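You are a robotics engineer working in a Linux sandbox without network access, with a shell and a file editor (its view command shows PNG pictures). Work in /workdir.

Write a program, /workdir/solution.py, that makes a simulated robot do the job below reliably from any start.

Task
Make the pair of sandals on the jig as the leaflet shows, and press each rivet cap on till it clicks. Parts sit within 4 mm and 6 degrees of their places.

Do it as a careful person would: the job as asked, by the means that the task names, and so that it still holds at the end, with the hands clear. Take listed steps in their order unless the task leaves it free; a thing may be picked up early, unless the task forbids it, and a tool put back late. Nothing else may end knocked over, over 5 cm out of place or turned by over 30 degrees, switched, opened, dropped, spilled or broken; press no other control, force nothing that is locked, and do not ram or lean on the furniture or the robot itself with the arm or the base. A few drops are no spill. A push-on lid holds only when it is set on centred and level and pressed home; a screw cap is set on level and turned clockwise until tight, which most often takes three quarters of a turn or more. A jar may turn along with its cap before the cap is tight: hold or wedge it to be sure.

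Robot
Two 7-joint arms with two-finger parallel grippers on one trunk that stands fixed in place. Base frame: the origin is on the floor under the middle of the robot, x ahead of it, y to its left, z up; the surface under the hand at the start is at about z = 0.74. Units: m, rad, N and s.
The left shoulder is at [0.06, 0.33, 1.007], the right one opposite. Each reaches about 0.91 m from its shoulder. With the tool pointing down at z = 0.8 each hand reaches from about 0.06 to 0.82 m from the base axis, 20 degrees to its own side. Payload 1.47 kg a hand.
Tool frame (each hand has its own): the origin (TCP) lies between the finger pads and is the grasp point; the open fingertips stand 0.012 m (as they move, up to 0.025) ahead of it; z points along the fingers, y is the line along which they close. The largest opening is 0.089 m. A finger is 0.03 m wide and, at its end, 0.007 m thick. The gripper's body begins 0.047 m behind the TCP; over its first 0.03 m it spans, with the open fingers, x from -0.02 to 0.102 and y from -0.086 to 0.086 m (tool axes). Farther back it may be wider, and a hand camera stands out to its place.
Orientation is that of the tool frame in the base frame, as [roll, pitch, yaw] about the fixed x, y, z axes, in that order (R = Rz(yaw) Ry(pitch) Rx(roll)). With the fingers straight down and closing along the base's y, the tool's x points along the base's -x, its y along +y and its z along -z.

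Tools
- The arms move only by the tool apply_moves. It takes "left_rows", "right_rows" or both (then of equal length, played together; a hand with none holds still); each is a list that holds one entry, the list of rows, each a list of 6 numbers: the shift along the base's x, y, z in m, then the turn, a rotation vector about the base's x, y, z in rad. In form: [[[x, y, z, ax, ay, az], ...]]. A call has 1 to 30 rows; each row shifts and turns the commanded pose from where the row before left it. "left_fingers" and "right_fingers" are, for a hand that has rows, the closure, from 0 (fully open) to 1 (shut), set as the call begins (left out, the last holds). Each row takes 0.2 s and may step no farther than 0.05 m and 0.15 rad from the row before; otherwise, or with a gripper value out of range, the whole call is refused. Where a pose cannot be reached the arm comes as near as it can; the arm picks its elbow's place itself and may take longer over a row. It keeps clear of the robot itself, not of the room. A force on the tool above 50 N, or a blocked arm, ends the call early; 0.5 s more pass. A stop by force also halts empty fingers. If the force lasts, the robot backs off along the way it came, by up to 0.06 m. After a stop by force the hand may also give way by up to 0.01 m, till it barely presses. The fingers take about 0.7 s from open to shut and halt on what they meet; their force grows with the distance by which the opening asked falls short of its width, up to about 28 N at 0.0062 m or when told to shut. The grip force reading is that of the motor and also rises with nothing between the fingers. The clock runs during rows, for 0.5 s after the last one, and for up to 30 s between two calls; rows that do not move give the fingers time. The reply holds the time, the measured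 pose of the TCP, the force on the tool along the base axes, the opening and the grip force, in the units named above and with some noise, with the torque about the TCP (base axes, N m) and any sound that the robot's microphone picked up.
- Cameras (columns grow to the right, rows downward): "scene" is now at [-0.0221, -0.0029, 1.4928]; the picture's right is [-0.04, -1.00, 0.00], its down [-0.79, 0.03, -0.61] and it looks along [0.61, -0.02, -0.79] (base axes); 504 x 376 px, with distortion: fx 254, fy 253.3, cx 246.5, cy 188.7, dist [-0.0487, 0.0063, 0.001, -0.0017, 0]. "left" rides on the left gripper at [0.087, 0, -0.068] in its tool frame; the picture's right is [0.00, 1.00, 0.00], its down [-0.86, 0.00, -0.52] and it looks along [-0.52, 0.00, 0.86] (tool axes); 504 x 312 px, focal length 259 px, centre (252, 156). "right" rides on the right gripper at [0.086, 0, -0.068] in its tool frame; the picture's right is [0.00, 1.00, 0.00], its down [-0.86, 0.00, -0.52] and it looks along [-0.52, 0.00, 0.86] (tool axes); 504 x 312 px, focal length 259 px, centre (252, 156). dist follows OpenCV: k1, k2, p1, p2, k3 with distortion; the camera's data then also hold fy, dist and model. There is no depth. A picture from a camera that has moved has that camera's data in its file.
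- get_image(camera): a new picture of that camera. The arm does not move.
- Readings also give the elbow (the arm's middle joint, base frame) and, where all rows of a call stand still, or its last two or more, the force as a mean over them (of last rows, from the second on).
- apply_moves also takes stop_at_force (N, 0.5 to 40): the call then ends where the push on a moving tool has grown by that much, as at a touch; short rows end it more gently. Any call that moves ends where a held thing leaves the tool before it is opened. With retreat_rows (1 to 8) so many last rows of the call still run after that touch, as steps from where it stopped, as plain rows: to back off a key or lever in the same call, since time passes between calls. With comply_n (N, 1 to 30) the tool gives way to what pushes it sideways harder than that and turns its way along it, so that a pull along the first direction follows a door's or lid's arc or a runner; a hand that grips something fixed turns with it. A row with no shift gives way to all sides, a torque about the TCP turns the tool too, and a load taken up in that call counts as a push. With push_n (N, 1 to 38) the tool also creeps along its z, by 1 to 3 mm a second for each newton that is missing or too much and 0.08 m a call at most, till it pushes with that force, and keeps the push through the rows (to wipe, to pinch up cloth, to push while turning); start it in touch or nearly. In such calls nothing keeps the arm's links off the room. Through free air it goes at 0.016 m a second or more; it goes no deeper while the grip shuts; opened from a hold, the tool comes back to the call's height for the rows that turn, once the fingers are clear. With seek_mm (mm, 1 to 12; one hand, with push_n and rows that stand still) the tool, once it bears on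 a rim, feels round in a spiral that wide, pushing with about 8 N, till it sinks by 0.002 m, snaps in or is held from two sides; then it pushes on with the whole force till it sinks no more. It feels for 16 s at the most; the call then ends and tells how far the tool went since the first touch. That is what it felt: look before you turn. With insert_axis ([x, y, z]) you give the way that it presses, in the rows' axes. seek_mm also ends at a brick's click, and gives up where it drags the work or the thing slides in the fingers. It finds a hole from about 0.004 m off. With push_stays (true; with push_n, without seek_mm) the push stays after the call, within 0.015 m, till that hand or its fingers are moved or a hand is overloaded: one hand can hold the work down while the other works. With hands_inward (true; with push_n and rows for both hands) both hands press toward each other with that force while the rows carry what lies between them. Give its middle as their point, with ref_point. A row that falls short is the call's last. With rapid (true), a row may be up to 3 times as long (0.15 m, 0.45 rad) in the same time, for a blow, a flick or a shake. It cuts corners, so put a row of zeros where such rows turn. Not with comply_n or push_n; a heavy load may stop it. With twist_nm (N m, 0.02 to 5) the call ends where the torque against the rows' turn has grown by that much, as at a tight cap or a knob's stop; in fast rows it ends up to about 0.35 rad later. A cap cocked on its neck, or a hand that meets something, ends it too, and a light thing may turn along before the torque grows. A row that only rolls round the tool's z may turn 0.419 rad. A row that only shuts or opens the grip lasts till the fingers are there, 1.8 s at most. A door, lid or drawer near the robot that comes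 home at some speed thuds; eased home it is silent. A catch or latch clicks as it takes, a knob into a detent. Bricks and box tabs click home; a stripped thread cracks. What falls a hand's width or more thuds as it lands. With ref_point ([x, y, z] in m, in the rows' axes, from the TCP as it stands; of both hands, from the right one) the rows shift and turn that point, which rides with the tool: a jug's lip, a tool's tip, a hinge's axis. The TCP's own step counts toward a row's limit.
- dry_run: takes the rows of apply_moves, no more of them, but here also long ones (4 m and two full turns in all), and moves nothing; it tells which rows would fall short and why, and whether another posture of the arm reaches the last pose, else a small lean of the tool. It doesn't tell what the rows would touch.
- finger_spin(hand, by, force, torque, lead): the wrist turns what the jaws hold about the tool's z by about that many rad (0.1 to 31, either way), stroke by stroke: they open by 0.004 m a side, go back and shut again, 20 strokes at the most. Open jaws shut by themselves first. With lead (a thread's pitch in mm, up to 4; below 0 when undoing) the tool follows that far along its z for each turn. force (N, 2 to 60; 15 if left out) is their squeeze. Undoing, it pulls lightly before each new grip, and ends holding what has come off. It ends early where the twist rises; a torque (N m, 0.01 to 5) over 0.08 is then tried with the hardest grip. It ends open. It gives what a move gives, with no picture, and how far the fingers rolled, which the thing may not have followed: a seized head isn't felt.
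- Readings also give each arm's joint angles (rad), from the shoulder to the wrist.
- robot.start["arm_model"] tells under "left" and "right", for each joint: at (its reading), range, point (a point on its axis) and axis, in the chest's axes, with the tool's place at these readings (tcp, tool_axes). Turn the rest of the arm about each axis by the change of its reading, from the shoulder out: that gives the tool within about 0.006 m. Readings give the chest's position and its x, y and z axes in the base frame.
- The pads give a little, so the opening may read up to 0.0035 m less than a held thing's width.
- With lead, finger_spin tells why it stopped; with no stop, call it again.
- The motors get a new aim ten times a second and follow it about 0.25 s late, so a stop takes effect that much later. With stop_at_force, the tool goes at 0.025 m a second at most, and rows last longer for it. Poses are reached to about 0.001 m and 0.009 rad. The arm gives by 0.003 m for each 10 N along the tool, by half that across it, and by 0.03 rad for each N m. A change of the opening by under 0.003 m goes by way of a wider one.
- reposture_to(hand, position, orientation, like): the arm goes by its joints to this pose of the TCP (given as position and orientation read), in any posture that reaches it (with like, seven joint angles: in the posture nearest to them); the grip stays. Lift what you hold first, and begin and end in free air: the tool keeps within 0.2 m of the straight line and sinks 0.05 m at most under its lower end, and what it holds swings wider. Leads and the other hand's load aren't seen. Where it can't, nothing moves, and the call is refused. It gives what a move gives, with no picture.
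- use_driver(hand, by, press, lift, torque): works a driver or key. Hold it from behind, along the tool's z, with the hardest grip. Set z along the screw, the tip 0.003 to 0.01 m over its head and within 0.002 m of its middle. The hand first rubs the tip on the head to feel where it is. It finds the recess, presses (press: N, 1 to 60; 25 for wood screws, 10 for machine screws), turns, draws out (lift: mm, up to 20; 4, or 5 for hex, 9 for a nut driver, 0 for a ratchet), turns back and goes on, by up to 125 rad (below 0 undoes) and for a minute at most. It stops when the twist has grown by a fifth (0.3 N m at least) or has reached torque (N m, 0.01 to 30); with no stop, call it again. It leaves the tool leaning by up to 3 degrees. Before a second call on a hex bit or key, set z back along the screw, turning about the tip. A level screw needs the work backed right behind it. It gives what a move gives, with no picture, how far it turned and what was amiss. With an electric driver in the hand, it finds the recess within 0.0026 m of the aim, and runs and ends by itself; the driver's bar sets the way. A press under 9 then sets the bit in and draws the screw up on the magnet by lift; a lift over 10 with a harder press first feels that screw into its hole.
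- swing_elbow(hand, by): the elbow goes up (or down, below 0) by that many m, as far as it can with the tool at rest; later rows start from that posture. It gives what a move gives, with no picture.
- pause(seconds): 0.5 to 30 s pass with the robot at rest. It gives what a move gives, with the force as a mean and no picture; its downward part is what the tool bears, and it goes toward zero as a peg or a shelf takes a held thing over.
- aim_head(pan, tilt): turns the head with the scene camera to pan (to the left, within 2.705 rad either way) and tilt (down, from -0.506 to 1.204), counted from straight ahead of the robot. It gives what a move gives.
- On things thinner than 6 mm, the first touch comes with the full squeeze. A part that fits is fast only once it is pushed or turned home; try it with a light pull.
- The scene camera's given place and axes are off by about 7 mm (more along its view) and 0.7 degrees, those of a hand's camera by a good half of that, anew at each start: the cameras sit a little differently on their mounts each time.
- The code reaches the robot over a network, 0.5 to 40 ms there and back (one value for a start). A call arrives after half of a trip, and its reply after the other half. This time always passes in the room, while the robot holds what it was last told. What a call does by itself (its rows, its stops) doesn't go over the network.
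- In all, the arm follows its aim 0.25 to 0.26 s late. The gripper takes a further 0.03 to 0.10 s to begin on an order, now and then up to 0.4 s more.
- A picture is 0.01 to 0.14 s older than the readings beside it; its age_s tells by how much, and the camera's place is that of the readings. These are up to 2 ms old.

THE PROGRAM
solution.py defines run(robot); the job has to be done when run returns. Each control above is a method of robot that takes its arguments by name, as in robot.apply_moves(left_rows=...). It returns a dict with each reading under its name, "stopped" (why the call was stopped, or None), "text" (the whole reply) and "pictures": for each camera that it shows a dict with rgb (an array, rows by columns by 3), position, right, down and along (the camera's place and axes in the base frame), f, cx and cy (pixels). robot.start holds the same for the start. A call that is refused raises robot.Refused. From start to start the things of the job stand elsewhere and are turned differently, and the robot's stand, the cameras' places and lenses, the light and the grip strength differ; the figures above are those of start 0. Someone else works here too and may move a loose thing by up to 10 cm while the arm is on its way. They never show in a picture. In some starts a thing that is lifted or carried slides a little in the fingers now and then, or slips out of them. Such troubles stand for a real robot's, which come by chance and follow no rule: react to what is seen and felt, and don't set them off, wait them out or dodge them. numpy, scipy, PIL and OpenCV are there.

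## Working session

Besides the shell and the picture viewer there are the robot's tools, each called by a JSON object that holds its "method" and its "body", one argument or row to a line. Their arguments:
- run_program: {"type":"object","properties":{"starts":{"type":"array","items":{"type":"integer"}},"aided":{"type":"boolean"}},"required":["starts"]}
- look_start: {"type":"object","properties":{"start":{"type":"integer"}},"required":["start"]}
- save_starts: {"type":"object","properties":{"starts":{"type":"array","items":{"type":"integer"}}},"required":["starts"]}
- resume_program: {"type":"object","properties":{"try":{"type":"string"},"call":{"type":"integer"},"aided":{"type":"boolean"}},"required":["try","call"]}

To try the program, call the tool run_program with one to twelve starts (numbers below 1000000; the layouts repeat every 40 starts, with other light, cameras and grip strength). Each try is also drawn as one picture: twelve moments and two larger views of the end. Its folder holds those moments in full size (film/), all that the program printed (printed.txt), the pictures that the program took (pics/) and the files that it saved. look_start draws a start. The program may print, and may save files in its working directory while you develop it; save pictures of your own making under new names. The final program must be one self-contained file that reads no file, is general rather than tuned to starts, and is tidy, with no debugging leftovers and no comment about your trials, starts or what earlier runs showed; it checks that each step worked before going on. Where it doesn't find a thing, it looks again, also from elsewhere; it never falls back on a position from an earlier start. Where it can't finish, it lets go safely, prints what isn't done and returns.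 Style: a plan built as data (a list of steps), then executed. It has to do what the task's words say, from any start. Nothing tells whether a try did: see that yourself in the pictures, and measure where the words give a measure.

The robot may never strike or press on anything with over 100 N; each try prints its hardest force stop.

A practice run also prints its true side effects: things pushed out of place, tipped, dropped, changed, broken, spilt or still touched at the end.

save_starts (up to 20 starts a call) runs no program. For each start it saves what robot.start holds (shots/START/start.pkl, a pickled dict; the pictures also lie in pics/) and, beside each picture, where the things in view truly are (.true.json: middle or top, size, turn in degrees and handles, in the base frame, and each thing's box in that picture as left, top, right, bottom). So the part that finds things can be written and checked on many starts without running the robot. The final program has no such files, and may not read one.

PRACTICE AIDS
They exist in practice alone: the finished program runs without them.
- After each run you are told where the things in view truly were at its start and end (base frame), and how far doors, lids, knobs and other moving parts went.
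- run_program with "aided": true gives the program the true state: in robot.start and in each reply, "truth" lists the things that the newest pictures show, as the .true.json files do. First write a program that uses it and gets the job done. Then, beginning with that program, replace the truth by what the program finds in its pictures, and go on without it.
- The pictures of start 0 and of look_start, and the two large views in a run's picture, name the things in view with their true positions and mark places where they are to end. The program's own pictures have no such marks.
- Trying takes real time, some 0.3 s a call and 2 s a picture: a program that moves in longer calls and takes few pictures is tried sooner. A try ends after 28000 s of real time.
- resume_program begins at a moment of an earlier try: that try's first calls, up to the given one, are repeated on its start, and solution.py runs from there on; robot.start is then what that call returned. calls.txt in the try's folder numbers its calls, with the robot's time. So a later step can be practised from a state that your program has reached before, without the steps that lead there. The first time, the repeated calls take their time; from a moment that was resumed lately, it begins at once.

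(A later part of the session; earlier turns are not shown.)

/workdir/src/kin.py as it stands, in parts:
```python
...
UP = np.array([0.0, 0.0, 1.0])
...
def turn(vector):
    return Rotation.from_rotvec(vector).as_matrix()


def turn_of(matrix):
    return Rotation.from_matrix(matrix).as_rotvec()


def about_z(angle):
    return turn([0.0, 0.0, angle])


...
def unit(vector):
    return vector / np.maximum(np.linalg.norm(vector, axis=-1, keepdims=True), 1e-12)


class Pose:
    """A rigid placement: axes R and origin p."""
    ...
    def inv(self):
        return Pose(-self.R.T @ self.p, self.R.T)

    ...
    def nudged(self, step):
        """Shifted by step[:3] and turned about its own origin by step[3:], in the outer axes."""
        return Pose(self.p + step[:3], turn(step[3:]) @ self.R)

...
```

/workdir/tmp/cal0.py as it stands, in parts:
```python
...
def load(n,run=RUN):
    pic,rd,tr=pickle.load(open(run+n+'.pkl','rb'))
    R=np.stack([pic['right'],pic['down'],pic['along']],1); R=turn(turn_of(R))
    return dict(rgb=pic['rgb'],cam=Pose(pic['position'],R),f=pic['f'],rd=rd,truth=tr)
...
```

View /workdir/tmp/a.png

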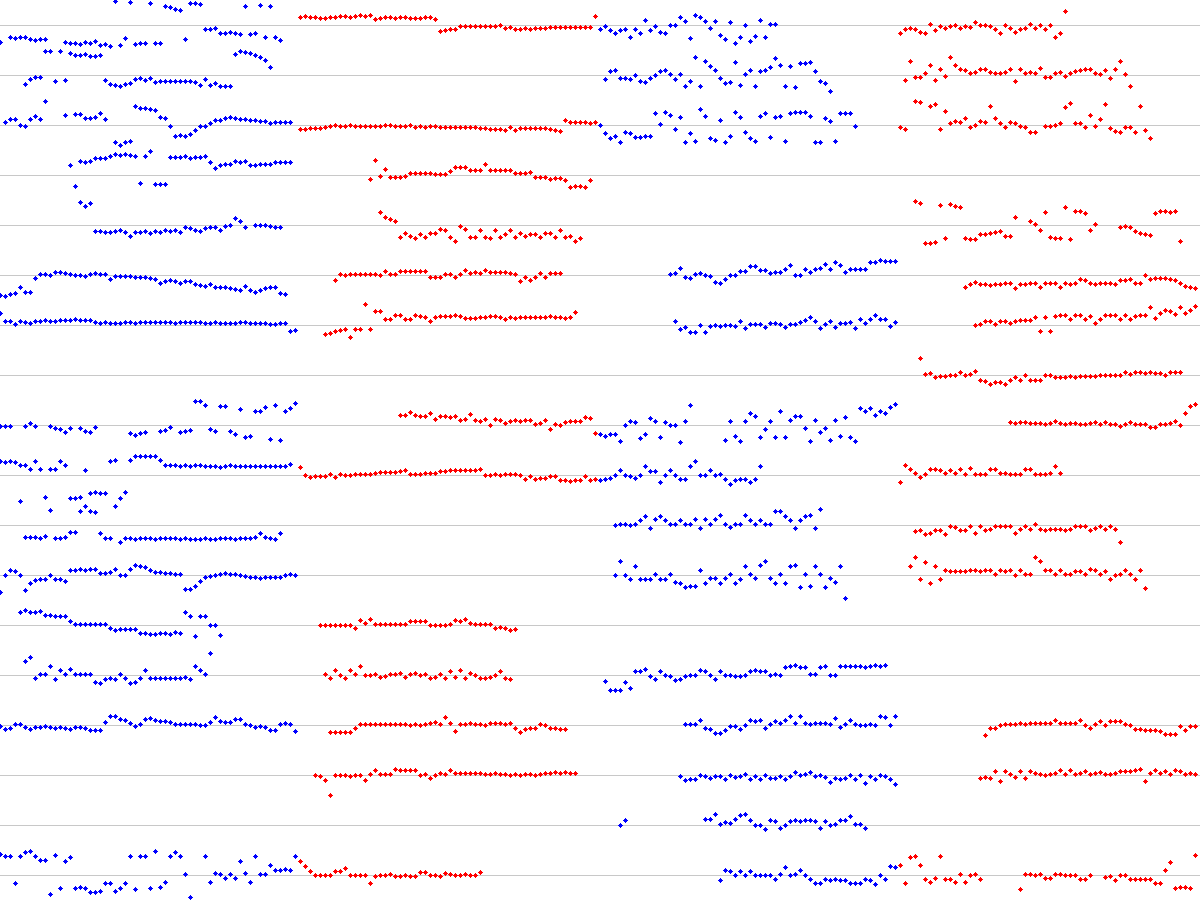

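```bash
cd /workdir; cat > src/see.py <<'E'
import cv2
from kin import *

# ---------------------------------------------------------------- pictures

LUMA = np.array([0.299, 0.587, 0.114], np.float32)
WOOD = np.array([160.0, 140.0, 105.0])
FINGER_HALF = 0.015


def ramp(x, low, high):
    return np.clip((x - low) / (high - low), 0, 1)


def log_ratio(rgb, a, b):
    return np.log((rgb[..., a] + 6) / (rgb[..., b] + 6))


# How much a white-balanced colour looks like each material, from 0 to 1.
TINTS = {
    "blue": lambda c: ramp(log_ratio(c, 2, 0), -0.2, 0.2) * ramp(c[..., 2], 35, 70),
    "black": lambda c: ramp(c[..., 0], 95, 55) * ramp(c[..., 2], 100, 65) * ramp(log_ratio(c, 0, 2), 0.55, 0.25),
    "red": lambda c: ramp(log_ratio(c, 0, 1), 0.5, 0.85),
    "brown": lambda c: ramp(log_ratio(c, 0, 1), 0.24, 0.42) * ramp(log_ratio(c, 0, 1), 0.9, 0.7)
    * ramp(log_ratio(c, 1, 2), 0.95, 0.7),
    "brass": lambda c: ramp(log_ratio(c, 1, 2), 0.45, 0.8) * ramp(log_ratio(c, 0, 1), 0.65, 0.45),
    "cream": lambda c: 2.2 * np.log(c[..., 2] + 10) - 1.2 * np.log(c[..., 0] + 10),
    "light": lambda c: np.log(c @ LUMA + 20),
}


def tip_depth(opening):
    """How far the fingertips stand ahead of the TCP; the fingers swing on links."""
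    return np.sqrt(0.055 ** 2 - (opening / 2 - 0.0088) ** 2) - 0.030


def box_corners(x, y, z):
    return np.array([[a, b, c] for a in x for b in y for c in z])


class View:
    """A picture with its camera's geometry."""

    def __init__(self, picture):
        axes = np.stack([picture["right"], picture["down"], picture["along"]], 1)
        self.given = self.eye = Pose(picture["position"], turn(turn_of(axes)))
        self.raw = self.rgb = np.asarray(picture["rgb"], np.float32)
        self.given_focal = self.focal = np.array([picture["f"], picture.get("fy", picture["f"])])
        self.centre = np.array([picture["cx"], picture["cy"]]) - 0.5
        self.radial = np.array(picture.get("dist", [0.0, 0.0]))[:2]
        self.clear = np.ones(self.rgb.shape[:2], np.uint8)

    def correct(self, mount):
        """Apply a camera's mounting error: shift, turn and relative change of focal length."""
        self.eye = self.given @ Pose(mount[:3], turn(mount[3:6]))
        self.focal = self.given_focal * (1 + mount[6])
        return self

    def balance(self, gains):
        self.rgb = self.raw * np.float32(gains)
        return self

    def project(self, points):
        c = (np.asarray(points) - self.eye.p) @ self.eye.R
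        xy = c[..., :2] / np.maximum(c[..., 2:], 0.01)
        r2 = np.minimum((xy ** 2).sum(-1, keepdims=True), 3.0)
        return xy * (1 + self.radial[0] * r2 + self.radial[1] * r2 ** 2) * self.focal + self.centre

    def hide(self, points, margin=3):
        """Mark what lies behind this convex body as unseen."""
        hull = cv2.convexHull(np.round(self.project(points)).astype(np.int32))
        cv2.fillConvexPoly(self.clear, hull, 0)
        cv2.polylines(self.clear, [hull], True, 0, 2 * margin)

    def hide_fingers(self, tool, opening, margin=3):
        tip, gap = tip_depth(opening), opening / 2
        for side in (-1, 1):
            for half, inner, outer, near, far in ((FINGER_HALF, 0, 0.007, 0, 0.02), (0.016, 0, 0.012, 0.017, 0.05),
                                                  (0.02, 0, 0.021, 0.042, 0.075)):
                self.hide(tool(box_corners((-half, half), (side * (gap + inner), side * (gap + outer)),
                                           (tip - near, tip - far))), margin)
        return self

    def sample(self, image, pixels):
        pixels = np.asarray(pixels, np.float32)
        grid = pixels.reshape(-1, pixels.shape[-2], 2)
        values = cv2.remap(image, grid[..., 0], grid[..., 1], cv2.INTER_LINEAR)
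        return values.reshape(pixels.shape[:-1] + image.shape[2:])

    def shows(self, pixels):
        return self.sample(self.clear, pixels) > 0


# ---------------------------------------------------------------- edge models

class Shape:
    """A rigid part as points on its edges, each with the normals of the two faces that meet there."""

    def __init__(self):
        self.points, self.tangents, self.first, self.second = (np.zeros((0, 3)) for _ in range(4))
        self.tints, self.drawn = np.zeros(0, "U8"), np.zeros(0, bool)
        self.faces = []

    def add(self, points, tangents, first, second, tint, drawn=False):
        """Edges show where they are the part's outline; drawn ones wherever their first face shows."""
        for name, rows in (("points", points), ("tangents", tangents), ("first", first), ("second", second)):
            setattr(self, name, np.r_[getattr(self, name), np.broadcast_to(rows, np.shape(points))])
        self.tints = np.r_[self.tints, [tint] * len(points)]
        self.drawn = np.r_[self.drawn, [drawn] * len(points)]

    def add_rim(self, outline, height, facing, tint, drawn=False, step=0.003, frame=Pose(), closed=True):
        """The edge of a flat face that lies to the left of its outline and looks up (1) or down (-1)."""
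        flat, along = resample(outline, step, closed)
        points, along = np.c_[flat, np.full(len(flat), height)], np.c_[along, np.zeros(len(flat))]
        self.add(frame(points), along @ frame.R.T, facing * frame.R[:, 2], np.cross(along, UP) @ frame.R.T, tint, drawn)

    def add_wall(self, outline, low, high, tint, count=3, frame=Pose(), closed=True):
        """The upright side of a prism: it shows an edge wherever it turns away from the camera."""
        ring = np.c_[outline, np.zeros(len(outline))]
        normals = np.cross(unit(np.roll(ring, -1, 0) - ring), UP) @ frame.R.T
        inner = slice(None) if closed else slice(1, -1)
        for share in (np.arange(count) + 0.5) / count:
            self.add(frame(ring + UP * (low + share * (high - low)))[inner], frame.R[:, 2], normals[inner],
                     np.roll(normals, 1, 0)[inner], tint)

    def add_solid(self, outline, low, high, frame=Pose()):
        """A prism that hides what lies behind it."""
        bottom, top = (frame(np.c_[outline, np.full(len(outline), z)]) for z in (low, high))
        self.faces += [bottom[None], top[None], np.stack([bottom, top, np.roll(top, -1, 0), np.roll(bottom, -1, 0)], 1)]

    def silhouette(self, view, pose):
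        mask = np.zeros(view.clear.shape, np.uint8)
        for faces in self.faces:
            for face in np.round(view.project(pose(faces)) * 16).astype(np.int32):
                cv2.fillPoly(mask, [face], 1, shift=4)
        return mask


def resample(outline, step, closed=True):
    """Evenly spaced points on a line, with its direction at each."""
    line = np.r_[outline, outline[:1]] if closed else np.asarray(outline)
    run = np.r_[0, np.cumsum(np.linalg.norm(np.diff(line, axis=0), axis=1))]
    count = max(int(round(run[-1] / step)), 2)
    marks = (np.arange(count) + 0.5) * run[-1] / count
    before, points, after = (np.stack([np.interp(marks + d, run, axis) for axis in line.T], 1)
                             for d in (-0.3 * step, 0, 0.3 * step))
    return points, unit(after - before)


def circle(centre, radius, count=24):
    angles = np.arange(count) * 2 * np.pi / count
    return np.asarray(centre) + radius * np.c_[np.cos(angles), np.sin(angles)]


def visible_edges(view, shape, pose):
    """Indices, pixels and outward picture directions of the edge points that this view should show."""
    sight = unit(pose.inv()(view.eye.p) - shape.points)
    first, second = (sight * shape.first).sum(1), (sight * shape.second).sum(1)
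    thin_wall = (second > 0) & (second < 0.25) & (shape.tints == "blue")
    index = np.flatnonzero(np.where(shape.drawn, (first > 0.1) & ~thin_wall, first * second < 0))
    if not len(index):
        return index, np.zeros((0, 2)), np.zeros((0, 2))
    points, drawn = shape.points[index], shape.drawn[index]
    outward = shape.second[index] + shape.first[index] * ~drawn[:, None]
    pixels = view.project(pose(points))
    normals = unit(view.project(pose(points + 1e-4 * shape.tangents[index])) - pixels)[:, ::-1] * [1, -1]
    normals *= np.sign(((view.project(pose(points + 1e-4 * outward)) - pixels) * normals).sum(1))[:, None]
    keep = view.shows(pixels + 2 * normals) & view.shows(pixels - 2 * normals)
    if shape.faces:
        keep &= drawn | (view.sample(shape.silhouette(view, pose), pixels + 2.2 * normals) == 0)
    return index[keep], pixels[keep], normals[keep]


def match_edges(view, shape, pose, reach):
    """Search across each expected edge for the real one: indices, pixels found, directions and weights."""
    index, pixels, normals = visible_edges(view, shape, pose)
    if not len(index):
        return index, pixels, normals, np.zeros(0)
    offsets = np.arange(-reach - 2.5, reach + 2.6, 0.25)
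    lines = pixels[:, None] + offsets[:, None] * normals[:, None]
    aside = normals[:, None, ::-1] * [0.7, -0.7]
    colours = (view.sample(view.rgb, lines + aside) + view.sample(view.rgb, lines - aside)) / 2
    likeness = np.zeros(colours.shape[:2], np.float32)
    for tint in set(shape.tints[index]):
        rows = shape.tints[index] == tint
        likeness[rows] = TINTS[tint](colours[rows])
    seen = view.shows(lines)
    drop = np.minimum(likeness[:, 4:-16] - likeness[:, 16:-4], 0.8) * (seen[:, 4:-16] & seen[:, 16:-4])
    drop += 0.25 * np.minimum(likeness[:, 8:-12] - likeness[:, 12:-8], 0.8) * (drop > 0)
    best = (drop * (1 - 0.45 * (offsets[10:-10] / reach) ** 2)).argmax(1)
    rows = np.arange(len(index))
    around = colours[rows[:, None], best[:, None] + np.arange(21)]
    change = around[:, 4] - around[:, 16]
    grey = change @ LUMA
    axis = grey[:, None] * LUMA + 0.03 * (change - grey[:, None])
    level = np.einsum("nsc,nc->ns", around, axis)
    slope = level[:, :-4] - level[:, 4:]
    peak = slope[:, 4:-4].argmax(1) + 4
    crest = np.maximum(slope - 0.5 * slope[rows, peak][:, None], 0) * (np.abs(np.arange(17) - peak[:, None]) <= 4)
    shift = offsets[best + 2] + 0.25 * (crest @ np.arange(17)) / (crest.sum(1) + 1e-9)
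    weights = ramp(drop[rows, best], 0.12, 0.45) * (crest.sum(1) > 0)
    return index, pixels + shift[:, None] * normals, normals, weights


def solve(misses, weights, values, prior, scale, steps=3):
    """Robust least squares: misses(values) in pixels; prior(values) in standard deviations."""
    probes = np.eye(len(values)) * 1e-5
    for _ in range(steps):
        r, s = misses(values), prior(values)
        J = np.stack([misses(values + d) - r for d in probes], 1) / 1e-5
        S = np.stack([prior(values + d) - s for d in probes], 1) / 1e-5
        w = weights / (1 + (r / scale) ** 2) ** 2 / max(scale, 1.0) ** 2
        values = values - np.linalg.solve(J.T @ (w[:, None] * J) + S.T @ S, J.T @ (w * r) + S.T @ s)
    return values


def fit_pose(views, shape, guess, spread, reaches=(8, 5, 3, 2, 2), carriers=None):
    """Move a shape onto its edges in the views. Gives the pose and the share of its edges that were found.

    spread is how far the guess may be off, along and about its outer axes. With carriers (one pose for
    each view) the guess and the result are counted in the carrier's frame.
    """
    carriers = carriers or [Pose()] * len(views)
    step = np.zeros(6)

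    def misses(values):
        pose = guess.nudged(values)
        return np.concatenate([((view.project((carrier @ pose)(shape.points[index])) - found) * normals).sum(1)
                               for view, carrier, (index, found, normals, _) in zip(views, carriers, matches)])

    for reach in reaches:
        matches = [match_edges(view, shape, carrier @ guess.nudged(step), reach)
                   for view, carrier in zip(views, carriers)]
        weights = np.concatenate([match[3] for match in matches])
        if weights.sum() < 8:
            return guess, 0.0
        step = solve(misses, weights, step, lambda values: values / spread, max(0.5 * reach, 0.9))
    return guess.nudged(step), float(np.mean(weights * ramp(np.abs(misses(step)), 1.6, 0.8)))
E
cat > tmp/dev.py <<'E'
import sys,pickle,glob,time; sys.path[:0]=['/workdir/src','/workdir/tmp']
from see import *
np.set_printoptions(precision=4,suppress=True,linewidth=170)
RUN='/workdir/runs/008_start0/'
def loadv(n,cal=None,run=RUN):
    pic,rd,tr=pickle.load(open(run+n+'.pkl','rb'))
    v=View(pic)
    h=min(('left','right'),key=lambda h:np.linalg.norm(np.array(rd[h+'_position'])-pic['position']))
    v.tool=Pose(rd[h+'_position'],Rotation.from_euler('xyz',rd[h+'_orientation']).as_matrix()); v.h=h; v.rd=rd
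    if cal: v.correct(cal[h][0]).balance(cal[h][1])
    v.hide_fingers(v.tool,rd[h+'_width'])
    return v
def rect(v,F,x0,x1,y0,y1,res=0.0002):
    X,Y=np.meshgrid(np.arange(x0,x1,res),np.arange(y1,y0,-res))
    uv=v.project(F(np.stack([X,Y,X*0],-1))).astype(np.float32)
    return cv2.remap(v.rgb,uv[...,0],uv[...,1],cv2.INTER_CUBIC)
def save(im,n='a'): cv2.imwrite(f'/workdir/tmp/{n}.png',np.clip(im,0,255).astype(np.uint8)[...,::-1])
def overlay(v,shape,pose,sc=3,pad=15,reach=2,size=None):
    i,px,n=visible_edges(v,shape,pose); _,fd,_,w=match_edges(v,shape,pose,reach)
    a=v.project(pose(shape.points)); lo=np.maximum(a.min(0)-pad,0).astype(int); hi=np.minimum(a.max(0)+pad,v.rgb.shape[1::-1]).astype(int)
    if (hi<=lo+2).any(): return np.zeros((size or 10,size or 10,3),np.uint8)
    if size: sc=size/(hi-lo).max()
    c=v.rgb*(0.7+0.3*v.clear[...,None])+(1-v.clear[...,None])*[0,0,40]
    im=cv2.resize(np.clip(c[lo[1]:hi[1],lo[0]:hi[0]],0,255).astype(np.uint8),None,fx=sc,fy=sc,interpolation=cv2.INTER_CUBIC)
    for p,f,ww in zip(px,fd,w): cv2.circle(im,tuple(np.round(((p-lo+0.5)*sc-0.5)*16).astype(int)),22,(0,255,0) if ww>0.5 and np.linalg.norm(p-f)<1.2 else (255,0,255),-1,cv2.LINE_AA,4)
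    return im
def tile(ims,cols):
    h=max(i.shape[0] for i in ims); w=max(i.shape[1] for i in ims)
    M=np.zeros((h*((len(ims)+cols-1)//cols),w*cols,3),np.float32)
    for k,i in enumerate(ims): M[k//cols*h:k//cols*h+i.shape[0],k%cols*w:k%cols*w+i.shape[1]]=i
    return M
def contour(mask,x0,y1,res,pt):
    cs=cv2.findContours(mask.astype(np.uint8),cv2.RETR_LIST,cv2.CHAIN_APPROX_NONE)[0]
    cs=[np.c_[x0+c[:,0,0]*res,y1-c[:,0,1]*res] for c in cs if len(c)>300]
    cs=[c for c in cs if cv2.pointPolygonTest(np.float32(c),pt,False)>0]
    c=min(cs,key=len)
    return c if cv2.contourArea(np.float32(c),True)>0 else c[::-1]
E
cat > tmp/cal1.py <<'E'
from dev import *
from scipy.ndimage import gaussian_filter1d
c0=pickle.load(open('/workdir/tmp/cal0.pkl','rb'))
cal={}
for h in c0:
    v=loadv(f'jig_{h}0'); w=np.median(v.raw[5:50,150:350].reshape(-1,3),0); g=WOOD/w; print(g); cal[h]=[c0[h][:7],g/g[1]]
J=Pose([0.6404,0.0053,0.769],about_z(-0.004))
v=loadv('jig_right5',cal); im=rect(v,J,-0.12,0.12,-0.13,0.13)
m=cv2.morphologyEx(((im[...,2]-im[...,0]*0.9>0)|(rect(type('o',(),dict(rgb=1-v.clear.astype(np.float32),project=v.project)),J,-0.12,0.12,-0.13,0.13)>0.5)).astype(np.uint8),cv2.MORPH_OPEN,np.ones((5,5)))
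out=resample(gaussian_filter1d(contour(m,-0.12,0.13,0.0002,(0,0.06)),4,axis=0,mode='wrap'),0.0015)[0]
V={h:[loadv(f'jig_{h}{i}',cal) for i in range(9)] for h in cal}
half=np.array([0.118,0.128])
def jig(out):
    S=Shape(); S.add_rim(np.array([[1,1],[-1,1],[-1,-1],[1,-1]])*half,0,1,'blue',True,0.004); n0=len(S.points)
    t=unit(np.roll(out,-1,0)-np.roll(out,1,0)); t=np.c_[t,0*t[:,0]]; P=np.c_[out,0*t[:,0]]; N=-np.cross(t,UP)
    S.add(P,t,UP,N,'blue',True); S.add(P*[1,-1,1],t*[1,-1,1],UP,N*[1,-1,1],'blue',True)
    return S,n0,N
for it in range(6):
    S,n0,N=jig(out); acc=np.zeros((len(out),2))
    for h in cal:
        M=[match_edges(v.correct(cal[h][0]),S,J,3 if it<2 else 2) for v in V[h]]
        W=np.concatenate([m[3] for m in M])
        def miss(x):
            P=J.nudged(x[7:13])
            return np.concatenate([((v.correct(x[:7]).project(P(S.points[i]+S.second[i]*x[13]))-f)*n).sum(1) for v,(i,f,n,w) in zip(V[h],M)])
        x=solve(miss,W,np.r_[cal[h][0],np.zeros(7)],lambda x:x/0.02,0.7,5); cal[h][0]=x[:7]; e=miss(x)
        print(it,h,x*1e3,'med',np.median(np.abs(e[W>0.5])).round(3))
        k=0
        for v,(i,f,n,w) in zip(V[h],M):
            P=J.nudged(x[7:13]); v.correct(x[:7]); a=v.project(P(S.points[i])); g=((v.project(P(S.points[i]+S.second[i]*1e-4))-a)*n).sum(1)/1e-4
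            ee=e[k:k+len(i)]; k+=len(i); r=i>=n0; ww=(w/(1+(ee/0.8)**2))[r]; j=(i[r]-n0)%len(out)
            np.add.at(acc[:,0],j,-ww*g[r]*ee[r]); np.add.at(acc[:,1],j,ww*g[r]**2)
            if it==5: print('%.2f'%np.median(np.abs(ee[w>.5])),end=' ')
        if h=='left': J=J.nudged(x[7:13]*[.5,.5,.5,0,0,.5])
    d=gaussian_filter1d(acc[:,0]/(acc[:,1]+1e4),0.7,mode='wrap'); out=out+N[:,:2]*d[:,None]; out=resample(out,0.0015)[0]
print(J.p,J.yaw,out.min(0),out.max(0))
pickle.dump((cal,out,J),open('/workdir/tmp/cal1.pkl','wb'))
save(tile([overlay(V['right'][i],jig(out)[0],J,1.5) for i in (1,7)],2))
E
cd tmp; python3 cal1.py
```

```text
[0.9467 0.979  0.9633]
[1.25   1.2963 1.2805]
0 right [ 0.2868 -1.6116 -6.1596 -5.6586  4.2362  1.9258  1.2434 -0.2375  0.1344  0.1861  0.0872  0.6326  2.8009  0.0413] med 0.251
0 left [-0.7252  2.0861  4.6142 -8.9843 -4.6304  2.308   1.8934 -0.2034 -0.1871 -0.5688  1.0972  0.9222  1.1308  0.0423] med 0.215
1 right [ 0.3857 -1.421  -5.9341 -4.9445  3.8096  2.4027 -0.2452 -0.0834  0.1977  0.439   0.3135  0.511   2.0215 -0.0188] med 0.179
1 left [-0.8074  2.1401  4.5863 -8.6459 -4.2802  1.98    1.2318 -0.0349 -0.0984 -0.3657  0.9069  0.4728  1.0506 -0.0487] med 0.15
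2 right [ 0.4228 -1.3761 -5.8489 -4.7326  3.6489  2.5063 -0.9442 -0.0298  0.2369  0.5975  0.4185  0.3821  1.4888 -0.059 ] med 0.16
2 left [-0.8204  2.1112  4.4513 -8.7725 -4.2259  2.0883  1.5058  0.0255 -0.0459 -0.2072  0.8494  0.1921  0.4173 -0.0939] med 0.133
3 right [ 0.4162 -1.3673 -5.7872 -4.6457  3.6767  2.4488 -1.2731 -0.009   0.2573  0.6758  0.4042  0.2878  1.3989 -0.0853] med 0.157
3 left [-0.8192  2.0909  4.3695 -8.8662 -4.2234  2.1261  1.7753  0.0427 -0.019  -0.1072  0.8276  0.137   0.1267 -0.1222] med 0.129
4 right [ 0.419  -1.3442 -5.74   -4.5712  3.6533  2.4681 -1.4996 -0.0042  0.2632  0.729   0.4822  0.2598  1.3389 -0.1062] med 0.155
4 left [-0.8105  2.0816  4.32   -8.922  -4.2563  2.2287  2.0165  0.0483 -0.01   -0.0529  0.8223  0.1257 -0.0824 -0.1449] med 0.13
5 right [ 0.4129 -1.3339 -5.7122 -4.5253  3.6746  2.3817 -1.5174 -0.0049  0.2667  0.7492  0.4411  0.2585  1.4814 -0.1237] med 0.156
0.13 0.10 0.11 0.15 0.17 0.23 0.24 0.17 0.16 5 left [-0.7904  2.0786  4.2767 -8.9694 -4.3343  2.2827  2.232   0.0457 -0.0026 -0.0126  0.8392  0.1651 -0.1007 -0.1626] med 0.13
0.15 0.13 0.10 0.11 0.11 0.19 0.16 0.22 0.10 [0.6404 0.0051 0.7683] -0.0027288762318220614 [-0.1008  0.0078] [0.1009 0.1162]
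```

```bash
cd /workdir/tmp; cat > geo1.py <<'E'
from dev import *
cal,out,J=pickle.load(open('cal1.pkl','rb'))
def grid(im,x0,y1,res):
    im=im.copy()
    for k in np.arange(-0.2,0.2,0.01):
        u=int(round((k-x0)/res)); w=int(round((y1-k)/res)); c=(0,255,255) if abs(k)<1e-6 else (0,120,120)
        if 0<=u<im.shape[1]: im[::4,u]=c
        if 0<=w<im.shape[0]: im[w,::4]=c
    return im
ims=[]
for n,c in (('sole',[0.65,-0.2,0.761]),('bed',[0.65,-0.332,0.759])):
    for i in (0,1,2):
        ims.append(grid(rect(loadv(f'{n}{i}',cal),Pose(c),-0.11,0.11,-0.06,0.06,0.00025),-0.11,0.06,0.00025))
save(tile([ims[k] for k in (0,3,1,4,2,5)],2))
E
python3 geo1.py
```

```text
(no output)
```

View /workdir/tmp/a.png

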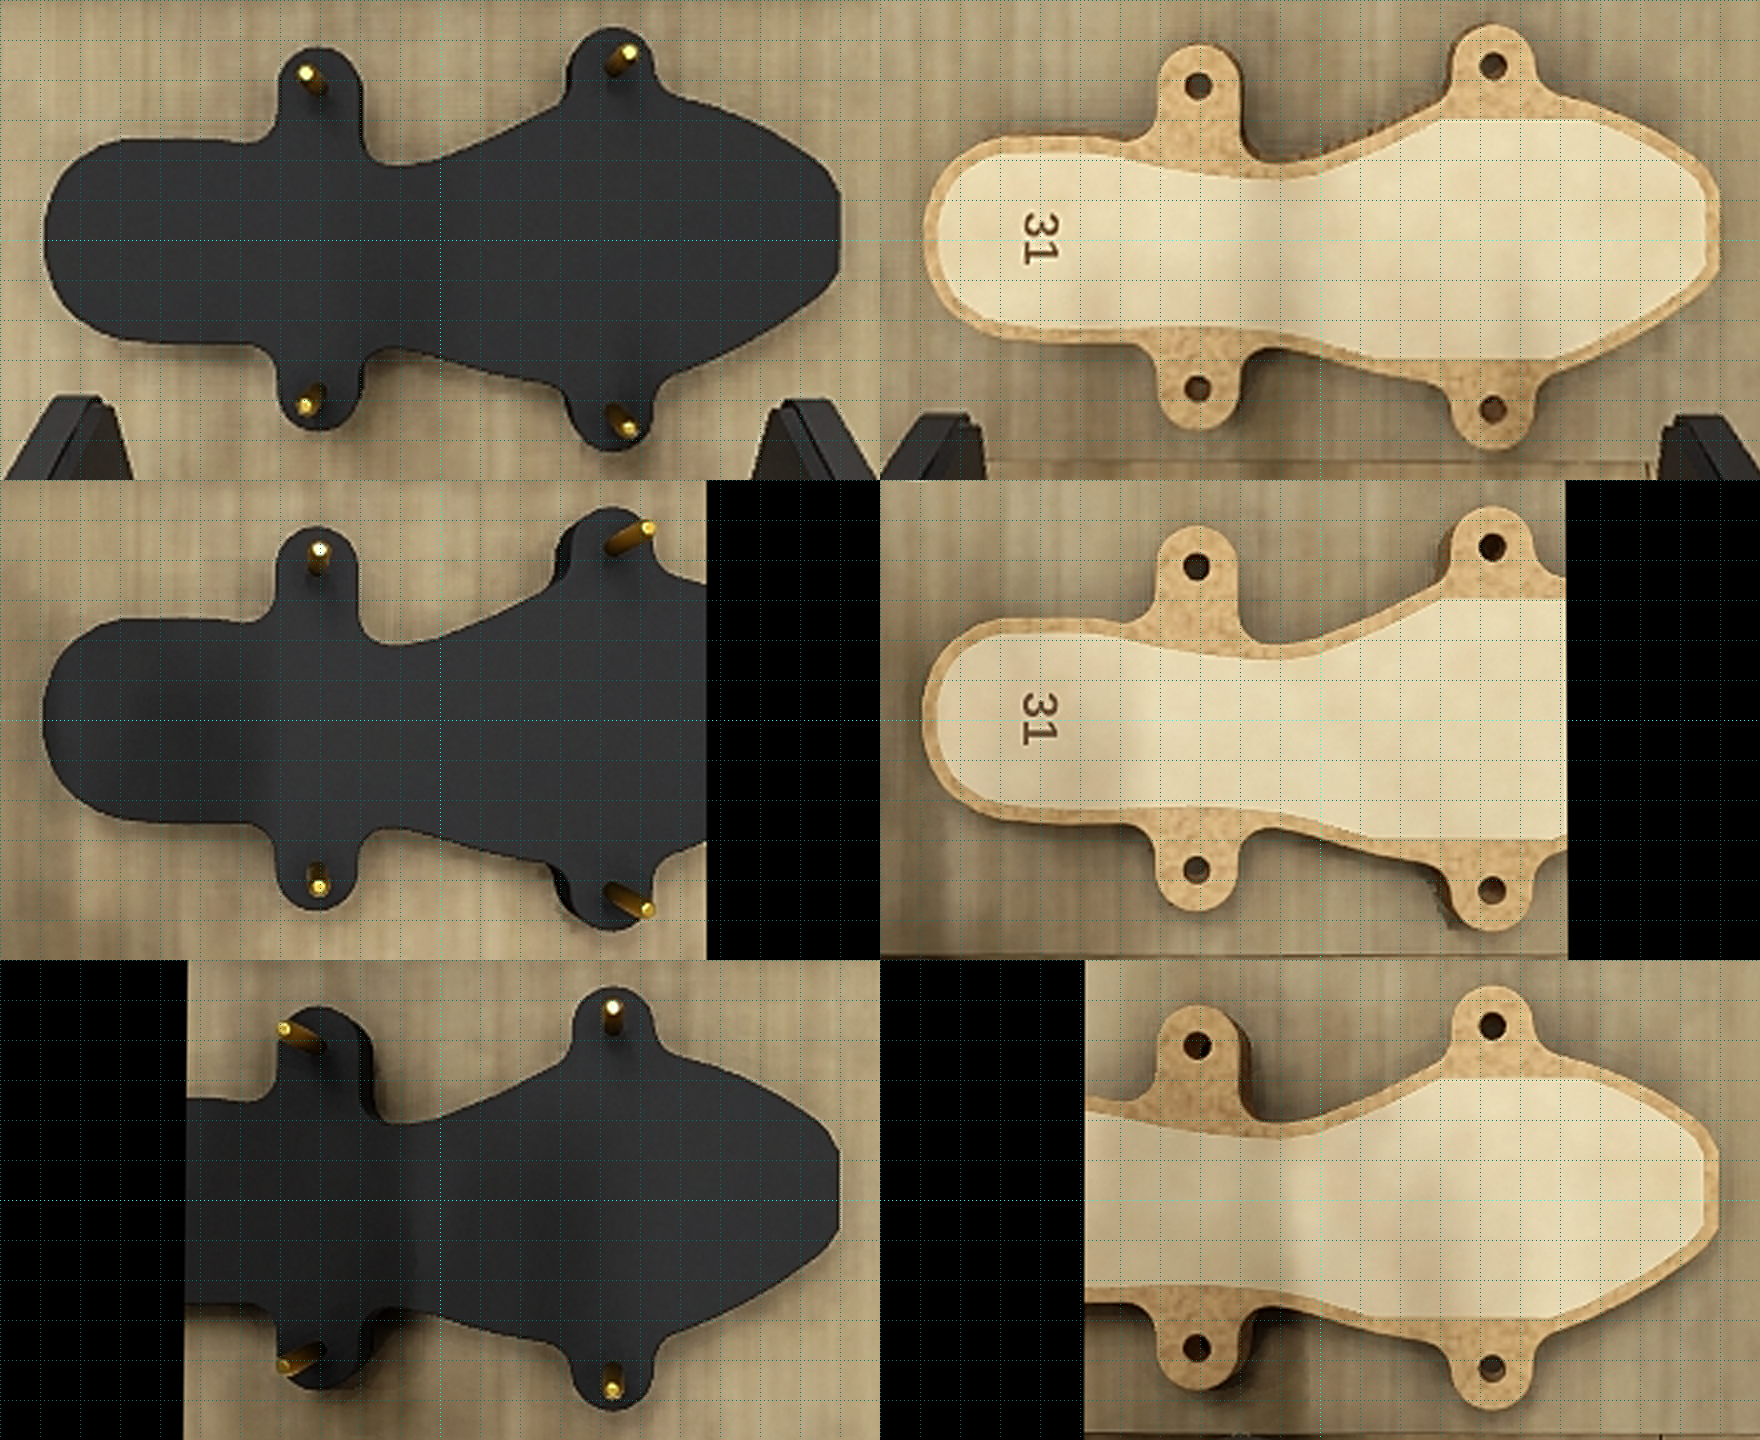

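```bash
cd /workdir/tmp; cat > geo2.py <<'E'
from dev import *
from scipy.ndimage import gaussian_filter1d
cal,pocket,J=pickle.load(open('cal1.pkl','rb'))
def fitpar(V,build,x,sig,reaches=(4,3,2,2,2),verbose=True):
    "build(x)->(shape,pose) with a fixed number of points"
    x=np.array(x,float); x0=x.copy()
    for L in reaches:
        S,P=build(x); M=[match_edges(v,S,P,L) for v in V]; W=np.concatenate([m[3] for m in M])
        def miss(x):
            S,P=build(x); return np.concatenate([((v.project(P(S.points[i]))-f)*n).sum(1) for v,(i,f,n,w) in zip(V,M)])
        x=solve(miss,W,x,lambda x:(x-x0)/sig,0.8,2)
    if verbose: print(np.round(x*1e3,2),'med',np.median(np.abs(miss(x))[W>.5]).round(2),(W>.5).mean().round(2),len(W))
    return x
def ring(S,o,z,facing,tint,drawn=False):
    t=unit(np.roll(o,-1,0)-np.roll(o,1,0)); t=np.c_[t,0*t[:,0]]
    S.add(np.c_[o,0*t[:,0]+z],t,UP*facing,np.cross(t,UP),tint,drawn)
def refine(V,S,P,o,reps):
    acc=np.zeros((len(o),2))
    for v in V:
        i,f,n,w=match_edges(v,S,P,2); r=i<len(o)*reps; i,f,n,w=i[r],f[r],n[r],w[r]
        a=v.project(P(S.points[i])); e=((a-f)*n).sum(1); g=((v.project(P(S.points[i]+S.second[i]*1e-4))-a)*n).sum(1)/1e-4; w=w/(1+(e/0.8)**2)
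        np.add.at(acc[:,0],i%len(o),-w*g*e); np.add.at(acc[:,1],i%len(o),w*g*g)
    d=gaussian_filter1d(acc[:,0]/(acc[:,1]+1e4),0.6,mode='wrap')
    return o+S.second[:len(o),:2]*d[:,None]
def posts(x): return np.array([[x[0],x[1]],[x[0],-x[1]],[x[2],x[3]],[x[2],-x[3]]])
if __name__=='__main__':
    V=[loadv(f'sole{i}',cal) for i in range(5)]
    im=rect(V[0],Pose([0.65,-0.2,0.761]),-0.11,0.11,-0.06,0.06)
    m=cv2.morphologyEx((im[...,2]<75).astype(np.uint8),cv2.MORPH_CLOSE,np.ones((9,9)))
    o=resample(gaussian_filter1d(contour(m,-0.11,0.06,0.0002,(0,0)),4,axis=0,mode='wrap'),0.0015)[0]
    def sole(x):
        S=Shape(); ring(S,o,x[0],1,'black'); ring(S,o,0,-1,'black'); S.add_solid(o,0,x[0])
        return S,Pose([0.65,-0.2,0.749+x[1]])
    x=[0.012,0]
    for it in range(4):
        x=fitpar(V,sole,x,0.003,(2,)); o=refine(V,*sole(x),o,2)
    z0=x[1]; th=x[0]
    def pst(x):
        S=Shape()
        for c in x[:8].reshape(4,2):
            S.add_wall(circle(c,x[8],36),th+0.003,th+0.016,'brass',6); ring(S,circle(c,x[10],12),x[9],1,'brass')
        return S,Pose([0.65,-0.2,0.749+z0])
    xp=fitpar(V,pst,np.r_[posts([-0.031,0.038,0.043,0.043]).ravel(),0.002,0.030,0.0013],0.003)
    ims=[overlay(V[i],pst(xp)[0],pst(xp)[1],3) for i in (3,4)]
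    Vb=[loadv(f'bed{i}',cal) for i in range(5)]
    im=rect(Vb[0],Pose([0.65,-0.332,0.759]),-0.11,0.11,-0.06,0.06); b=cv2.GaussianBlur(im,(0,0),2)
    m=cv2.morphologyEx((b[...,2]/b[...,0]>0.66).astype(np.uint8),cv2.MORPH_OPEN,np.ones((5,5)))
    li=resample(gaussian_filter1d(contour(m,-0.11,0.06,0.0002,(0,0)),5,axis=0,mode='wrap'),0.0015)[0]
    def bed(x):
        S=Shape(); ring(S,li,x[0],1,'cream',True); return S,Pose([0.65,-0.332,0.749])
    x=[0.010]
    for it in range(5):
        x=fitpar(Vb,bed,x,0.003,(2,)); li=refine(Vb,*bed(x),li,1)
    def holes(x):
        S=Shape()
        for c in x[:8].reshape(4,2): ring(S,circle(c,x[8],16)[::-1],x[9],1,'light',True)
        return S,Pose([0.65,-0.332,0.749])
    xh=fitpar(Vb,holes,np.r_[posts([-0.031,0.038,0.043,0.043]).ravel(),0.0033,0.010],0.003)
    print(o.min(0),o.max(0),li.min(0),li.max(0))
    pickle.dump((o,li,xp,xh),open('geo2.pkl','wb'))
    save(tile(ims,2),'b')
E
python3 geo2.py; cat > geo3.py <<'E'
from dev import *
cal,pocket,J=pickle.load(open('cal1.pkl','rb'))
ims=[]
for n,c,k,r in (('brown',[0.474,0.165,0.772],range(5),95),('red',[0.464,0.377,0.763],(0,1,2,3,4),100)):
    for i in k:
        v=loadv(f'{n}{i}',cal); u=v.project(c).astype(int); ims.append(cv2.resize(cv2.getRectSubPix(v.rgb,(2*r,2*r),tuple(map(float,u))),(380,380),interpolation=cv2.INTER_CUBIC))
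for n,c,k,r in (('cap',[0.457,-0.189,0.754],(0,1,2),25),('side',[0.41,0.059,0.746],(2,3),25)):
    for i in k:
        v=loadv(f'{n}{i}',cal); u=v.project(c).astype(int); ims.append(cv2.resize(cv2.getRectSubPix(v.rgb,(2*r,2*r),tuple(map(float,u))),(380,380),interpolation=cv2.INTER_CUBIC))
save(tile(ims,5))
E
python3 geo3.py
```

```text
[11.8   0.04] med 0.37 0.75 1725
[11.37  0.3 ] med 0.19 0.79 1712
[11.14  0.43] med 0.16 0.81 1692
[11.    0.49] med 0.15 0.82 1686
[-30.6   38.52 -30.61 -37.38  43.38  43.47  43.05 -42.68   2.46  29.42   1.42] med 0.24 0.96 362
[10.13] med 0.17 1.0 1352
[10.17] med 0.14 1.0 1351
[10.18] med 0.14 1.0 1351
[10.19] med 0.14 1.0 1351
[10.19] med 0.14 1.0 1351
[-30.73  38.55 -30.83 -37.3   43.17  43.49  43.09 -42.43   3.4    9.81] med 0.17 1.0 320
[-0.0995 -0.0598] [0.1001 0.0536] [-0.0957 -0.0296] [0.096  0.0305]
```

View /workdir/tmp/a.png

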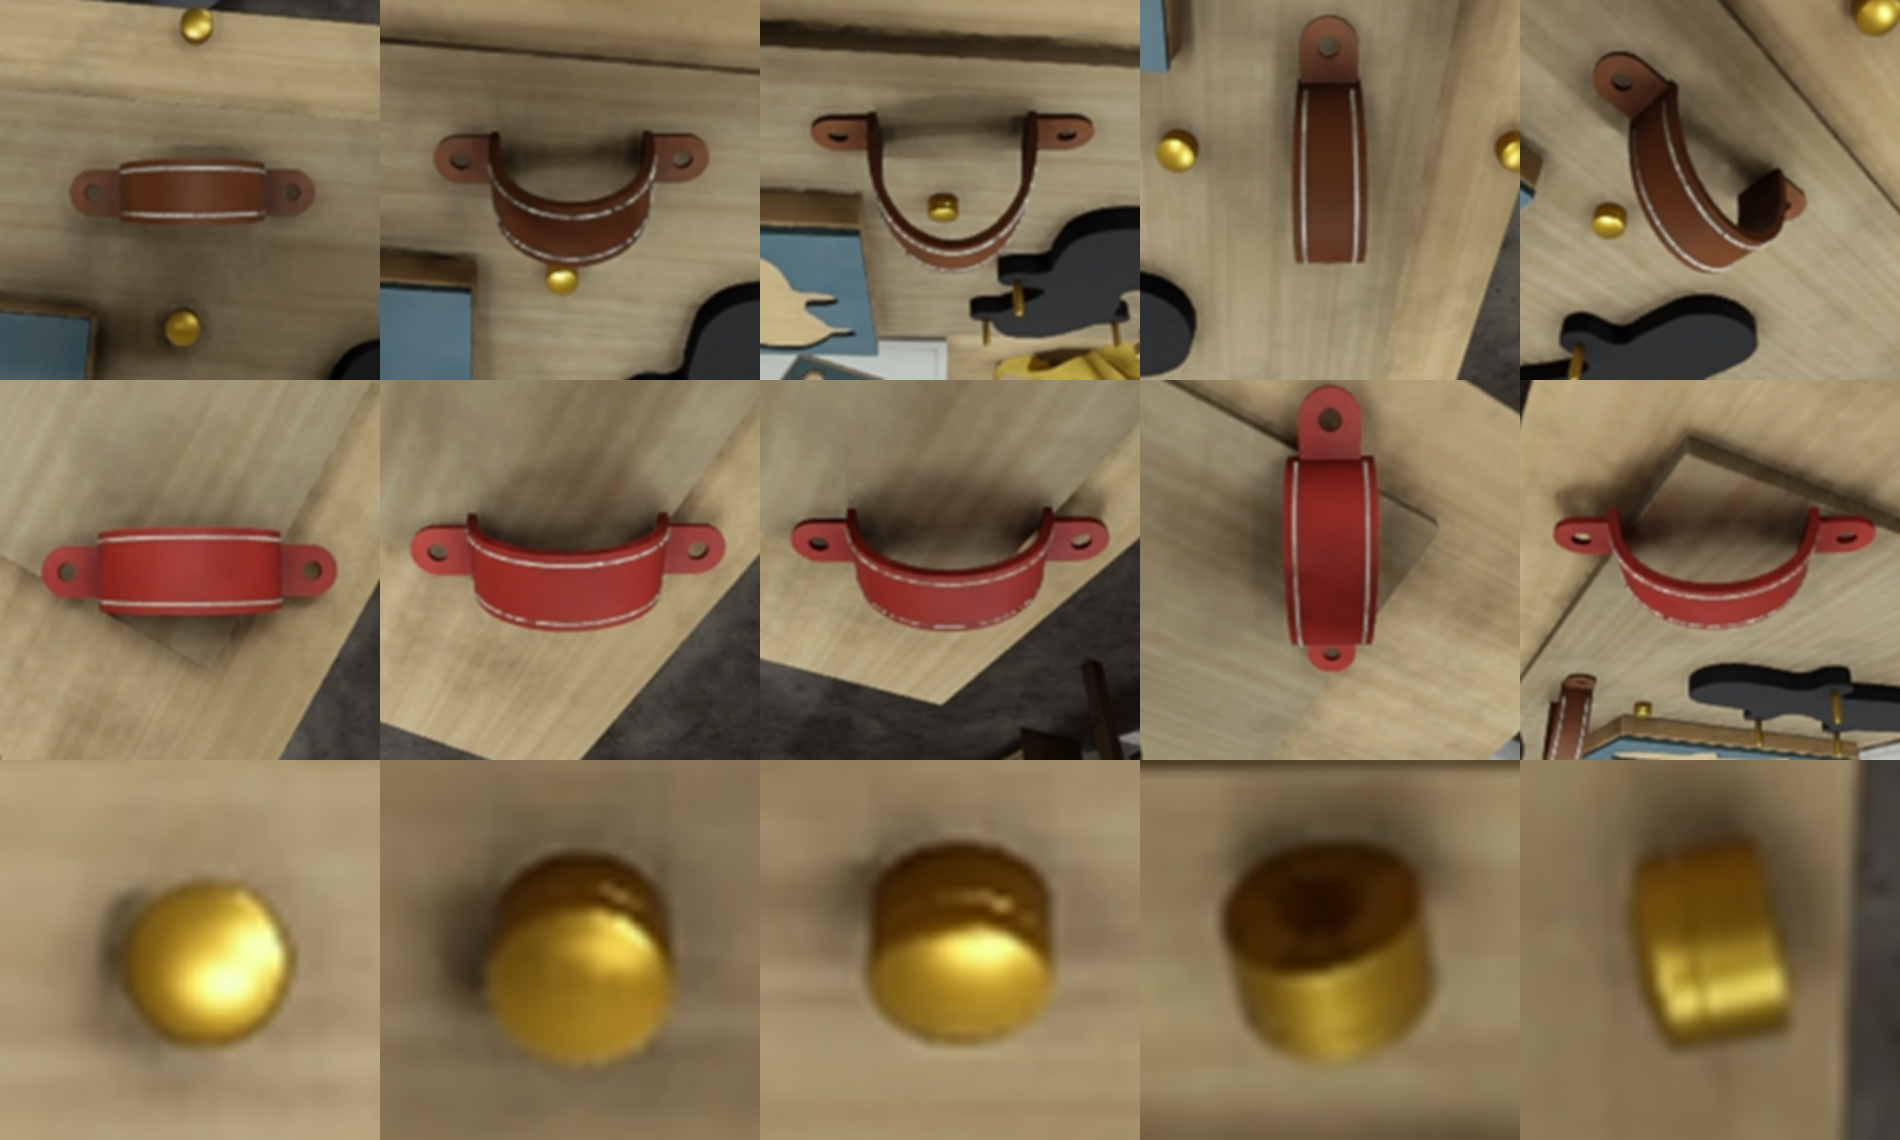

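View /workdir/tmp/b.png

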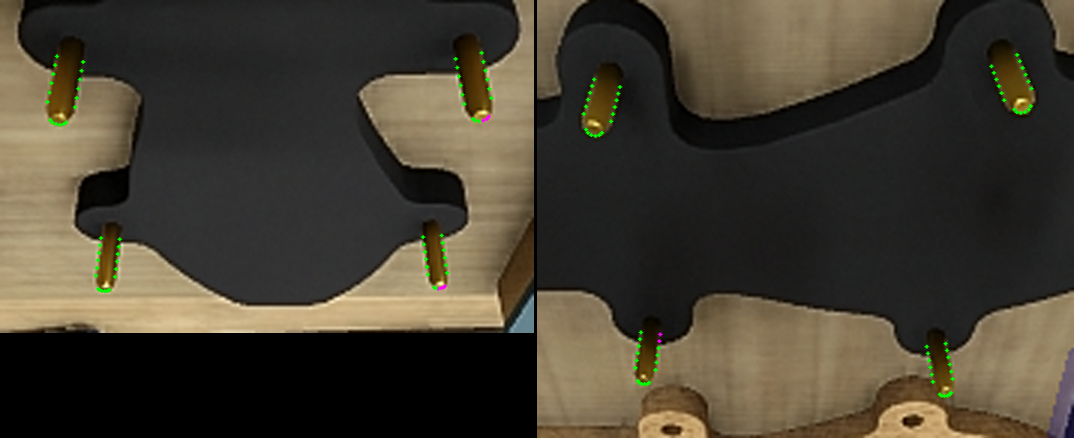

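```bash
cd /workdir/tmp; sed -i 's/m=cv2.morphologyEx((im\[...,2\]<75)/im[-50:,:120]=255; im[-130:,:150]=255; im[-130:,-160:]=255; m=cv2.morphologyEx(((im[...,2]<60)\&(im[...,0]<80))/' geo2.py; python3 geo2.py | tail -9; cat > geo4.py <<'E'
from geo2 import *
BAND=Pose(R=[[0,0,1],[1,0,0],[0,1,0]])
def strap(d,tint):
    a,b,t,W,e,te,hy,hr,z0=d
    S=Shape(); ang=np.linspace(0,np.pi,41)
    outer=np.r_[[[a,0]],np.c_[a*np.cos(ang),z0+(b-z0)*np.sin(ang)][1:-1],[[-a,0]]]; inner=np.r_[[[a-t,0]],np.c_[(a-t)*np.cos(ang),z0+(b-t-z0)*np.sin(ang)][1:-1],[[t-a,0]]][::-1]
    for o in (outer,inner):
        tt=unit(o[2:]-o[:-2]); tt=np.c_[tt,0*tt[:,0]]
        for s in(-1,1): S.add(BAND(np.c_[o[1:-1],0*tt[:,0]+s*W/2]),tt@BAND.R.T,s*BAND.R[:,2],np.cross(tt,UP)@BAND.R.T,tint)
        S.add_wall(o,-W/2,W/2,tint,5,BAND,False)
    S.add_solid(np.r_[outer,inner],-W/2,W/2,BAND)
    for k in(0,np.pi):
        F=Pose(R=about_z(k)); an=np.linspace(0,np.pi,17)
        o=np.r_[np.c_[np.full(4,e),np.linspace(a,hy,5)[:-1]],np.c_[e*np.cos(an),hy+e*np.sin(an)],np.c_[np.full(4,-e),np.linspace(hy,a,5)[1:]]]
        tt=unit(o[2:]-o[:-2]); tt=np.c_[tt,0*tt[:,0]]
        for s,z in((-1,0),(1,te)): S.add(F(np.c_[o[1:-1],0*tt[:,0]+z]),tt@F.R.T,s*UP,np.cross(tt,UP)@F.R.T,tint)
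        c=circle([0,hy],hr,16)[::-1]; tt=unit(np.roll(c,-1,0)-np.roll(c,1,0)); tt=np.c_[tt,0*tt[:,0]]
        for s,z in((-1,0),(1,te)): S.add(F(np.c_[c,0*tt[:,0]+z]),tt@F.R.T,s*UP,np.cross(tt,UP)@F.R.T,tint)
        S.add_solid(np.r_[o,o[:1],c,c[:1]],0,te,F)
    return S
ims=[]
for n,N,c,yaw,d in(('brown',5,[0.474,0.165,0.749],5,[0.027,0.047,0.003,0.02,0.009,0.003,0.038,0.0033,0.001]),('red',6,[0.464,0.377,0.749],119,[0.032,0.029,0.003,0.026,0.009,0.003,0.043,0.0033,0.001])):
    V=[loadv(f'{n}{i}',cal) for i in range(N)]; P=Pose(c,about_z(np.radians(yaw)))
    b=lambda x:(strap(x[:9],n),P.nudged(x[9:]))
    x=fitpar(V,b,np.r_[d,np.zeros(6)],np.r_[np.ones(12)*0.003,0.02,0.02,0.02],(5,4,3,2,2,2))
    ims+=[overlay(V[i],*b(x),size=450) for i in(1,2,3,4)]
V=[loadv(f'cap{i}',cal) for i in range(4)]
def cap(x):
    S=Shape(); o=circle([0,0],x[0],32); ring(S,o,x[1],1,'brass'); ring(S,o,0,-1,'brass'); S.add_wall(o,0,x[1],'brass',4)
    return S,Pose(np.array([0.457,-0.189,0.749])+x[2:])
x=fitpar(V,cap,[0.0065,0.008,0,0,0],0.003)
ims+=[overlay(v,*cap(x),size=300,pad=6) for v in V]
save(tile(ims,4))
E
python3 geo4.py
```

```text
[11.    0.49] med 0.15 0.95 1688
[-30.6   38.52 -30.61 -37.38  43.38  43.46  43.05 -42.68   2.46  29.42   1.42] med 0.23 0.96 362
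[10.13] med 0.17 1.0 1352
[10.17] med 0.14 1.0 1351
[10.18] med 0.14 1.0 1351
[10.19] med 0.14 1.0 1351
[10.19] med 0.14 1.0 1351
[-30.73  38.55 -30.83 -37.3   43.17  43.49  43.09 -42.43   3.4    9.81] med 0.17 1.0 320
[-0.0995 -0.0529] [0.1001 0.0536] [-0.0957 -0.0296] [0.096  0.0305]
[26.68 46.56  2.65 19.86  8.96  2.35 38.1   3.3   4.05  0.62  0.28 -0.31  0.38 -0.48  0.42] med 0.19 0.98 651
[31.5  28.57  2.79 25.89  8.93  2.38 43.03  3.3   2.97  0.54  0.16 -0.2   0.87 -0.28  3.94] med 0.21 0.98 825
[6.34 7.64 0.48 0.43 0.15] med 0.24 1.0 152
```

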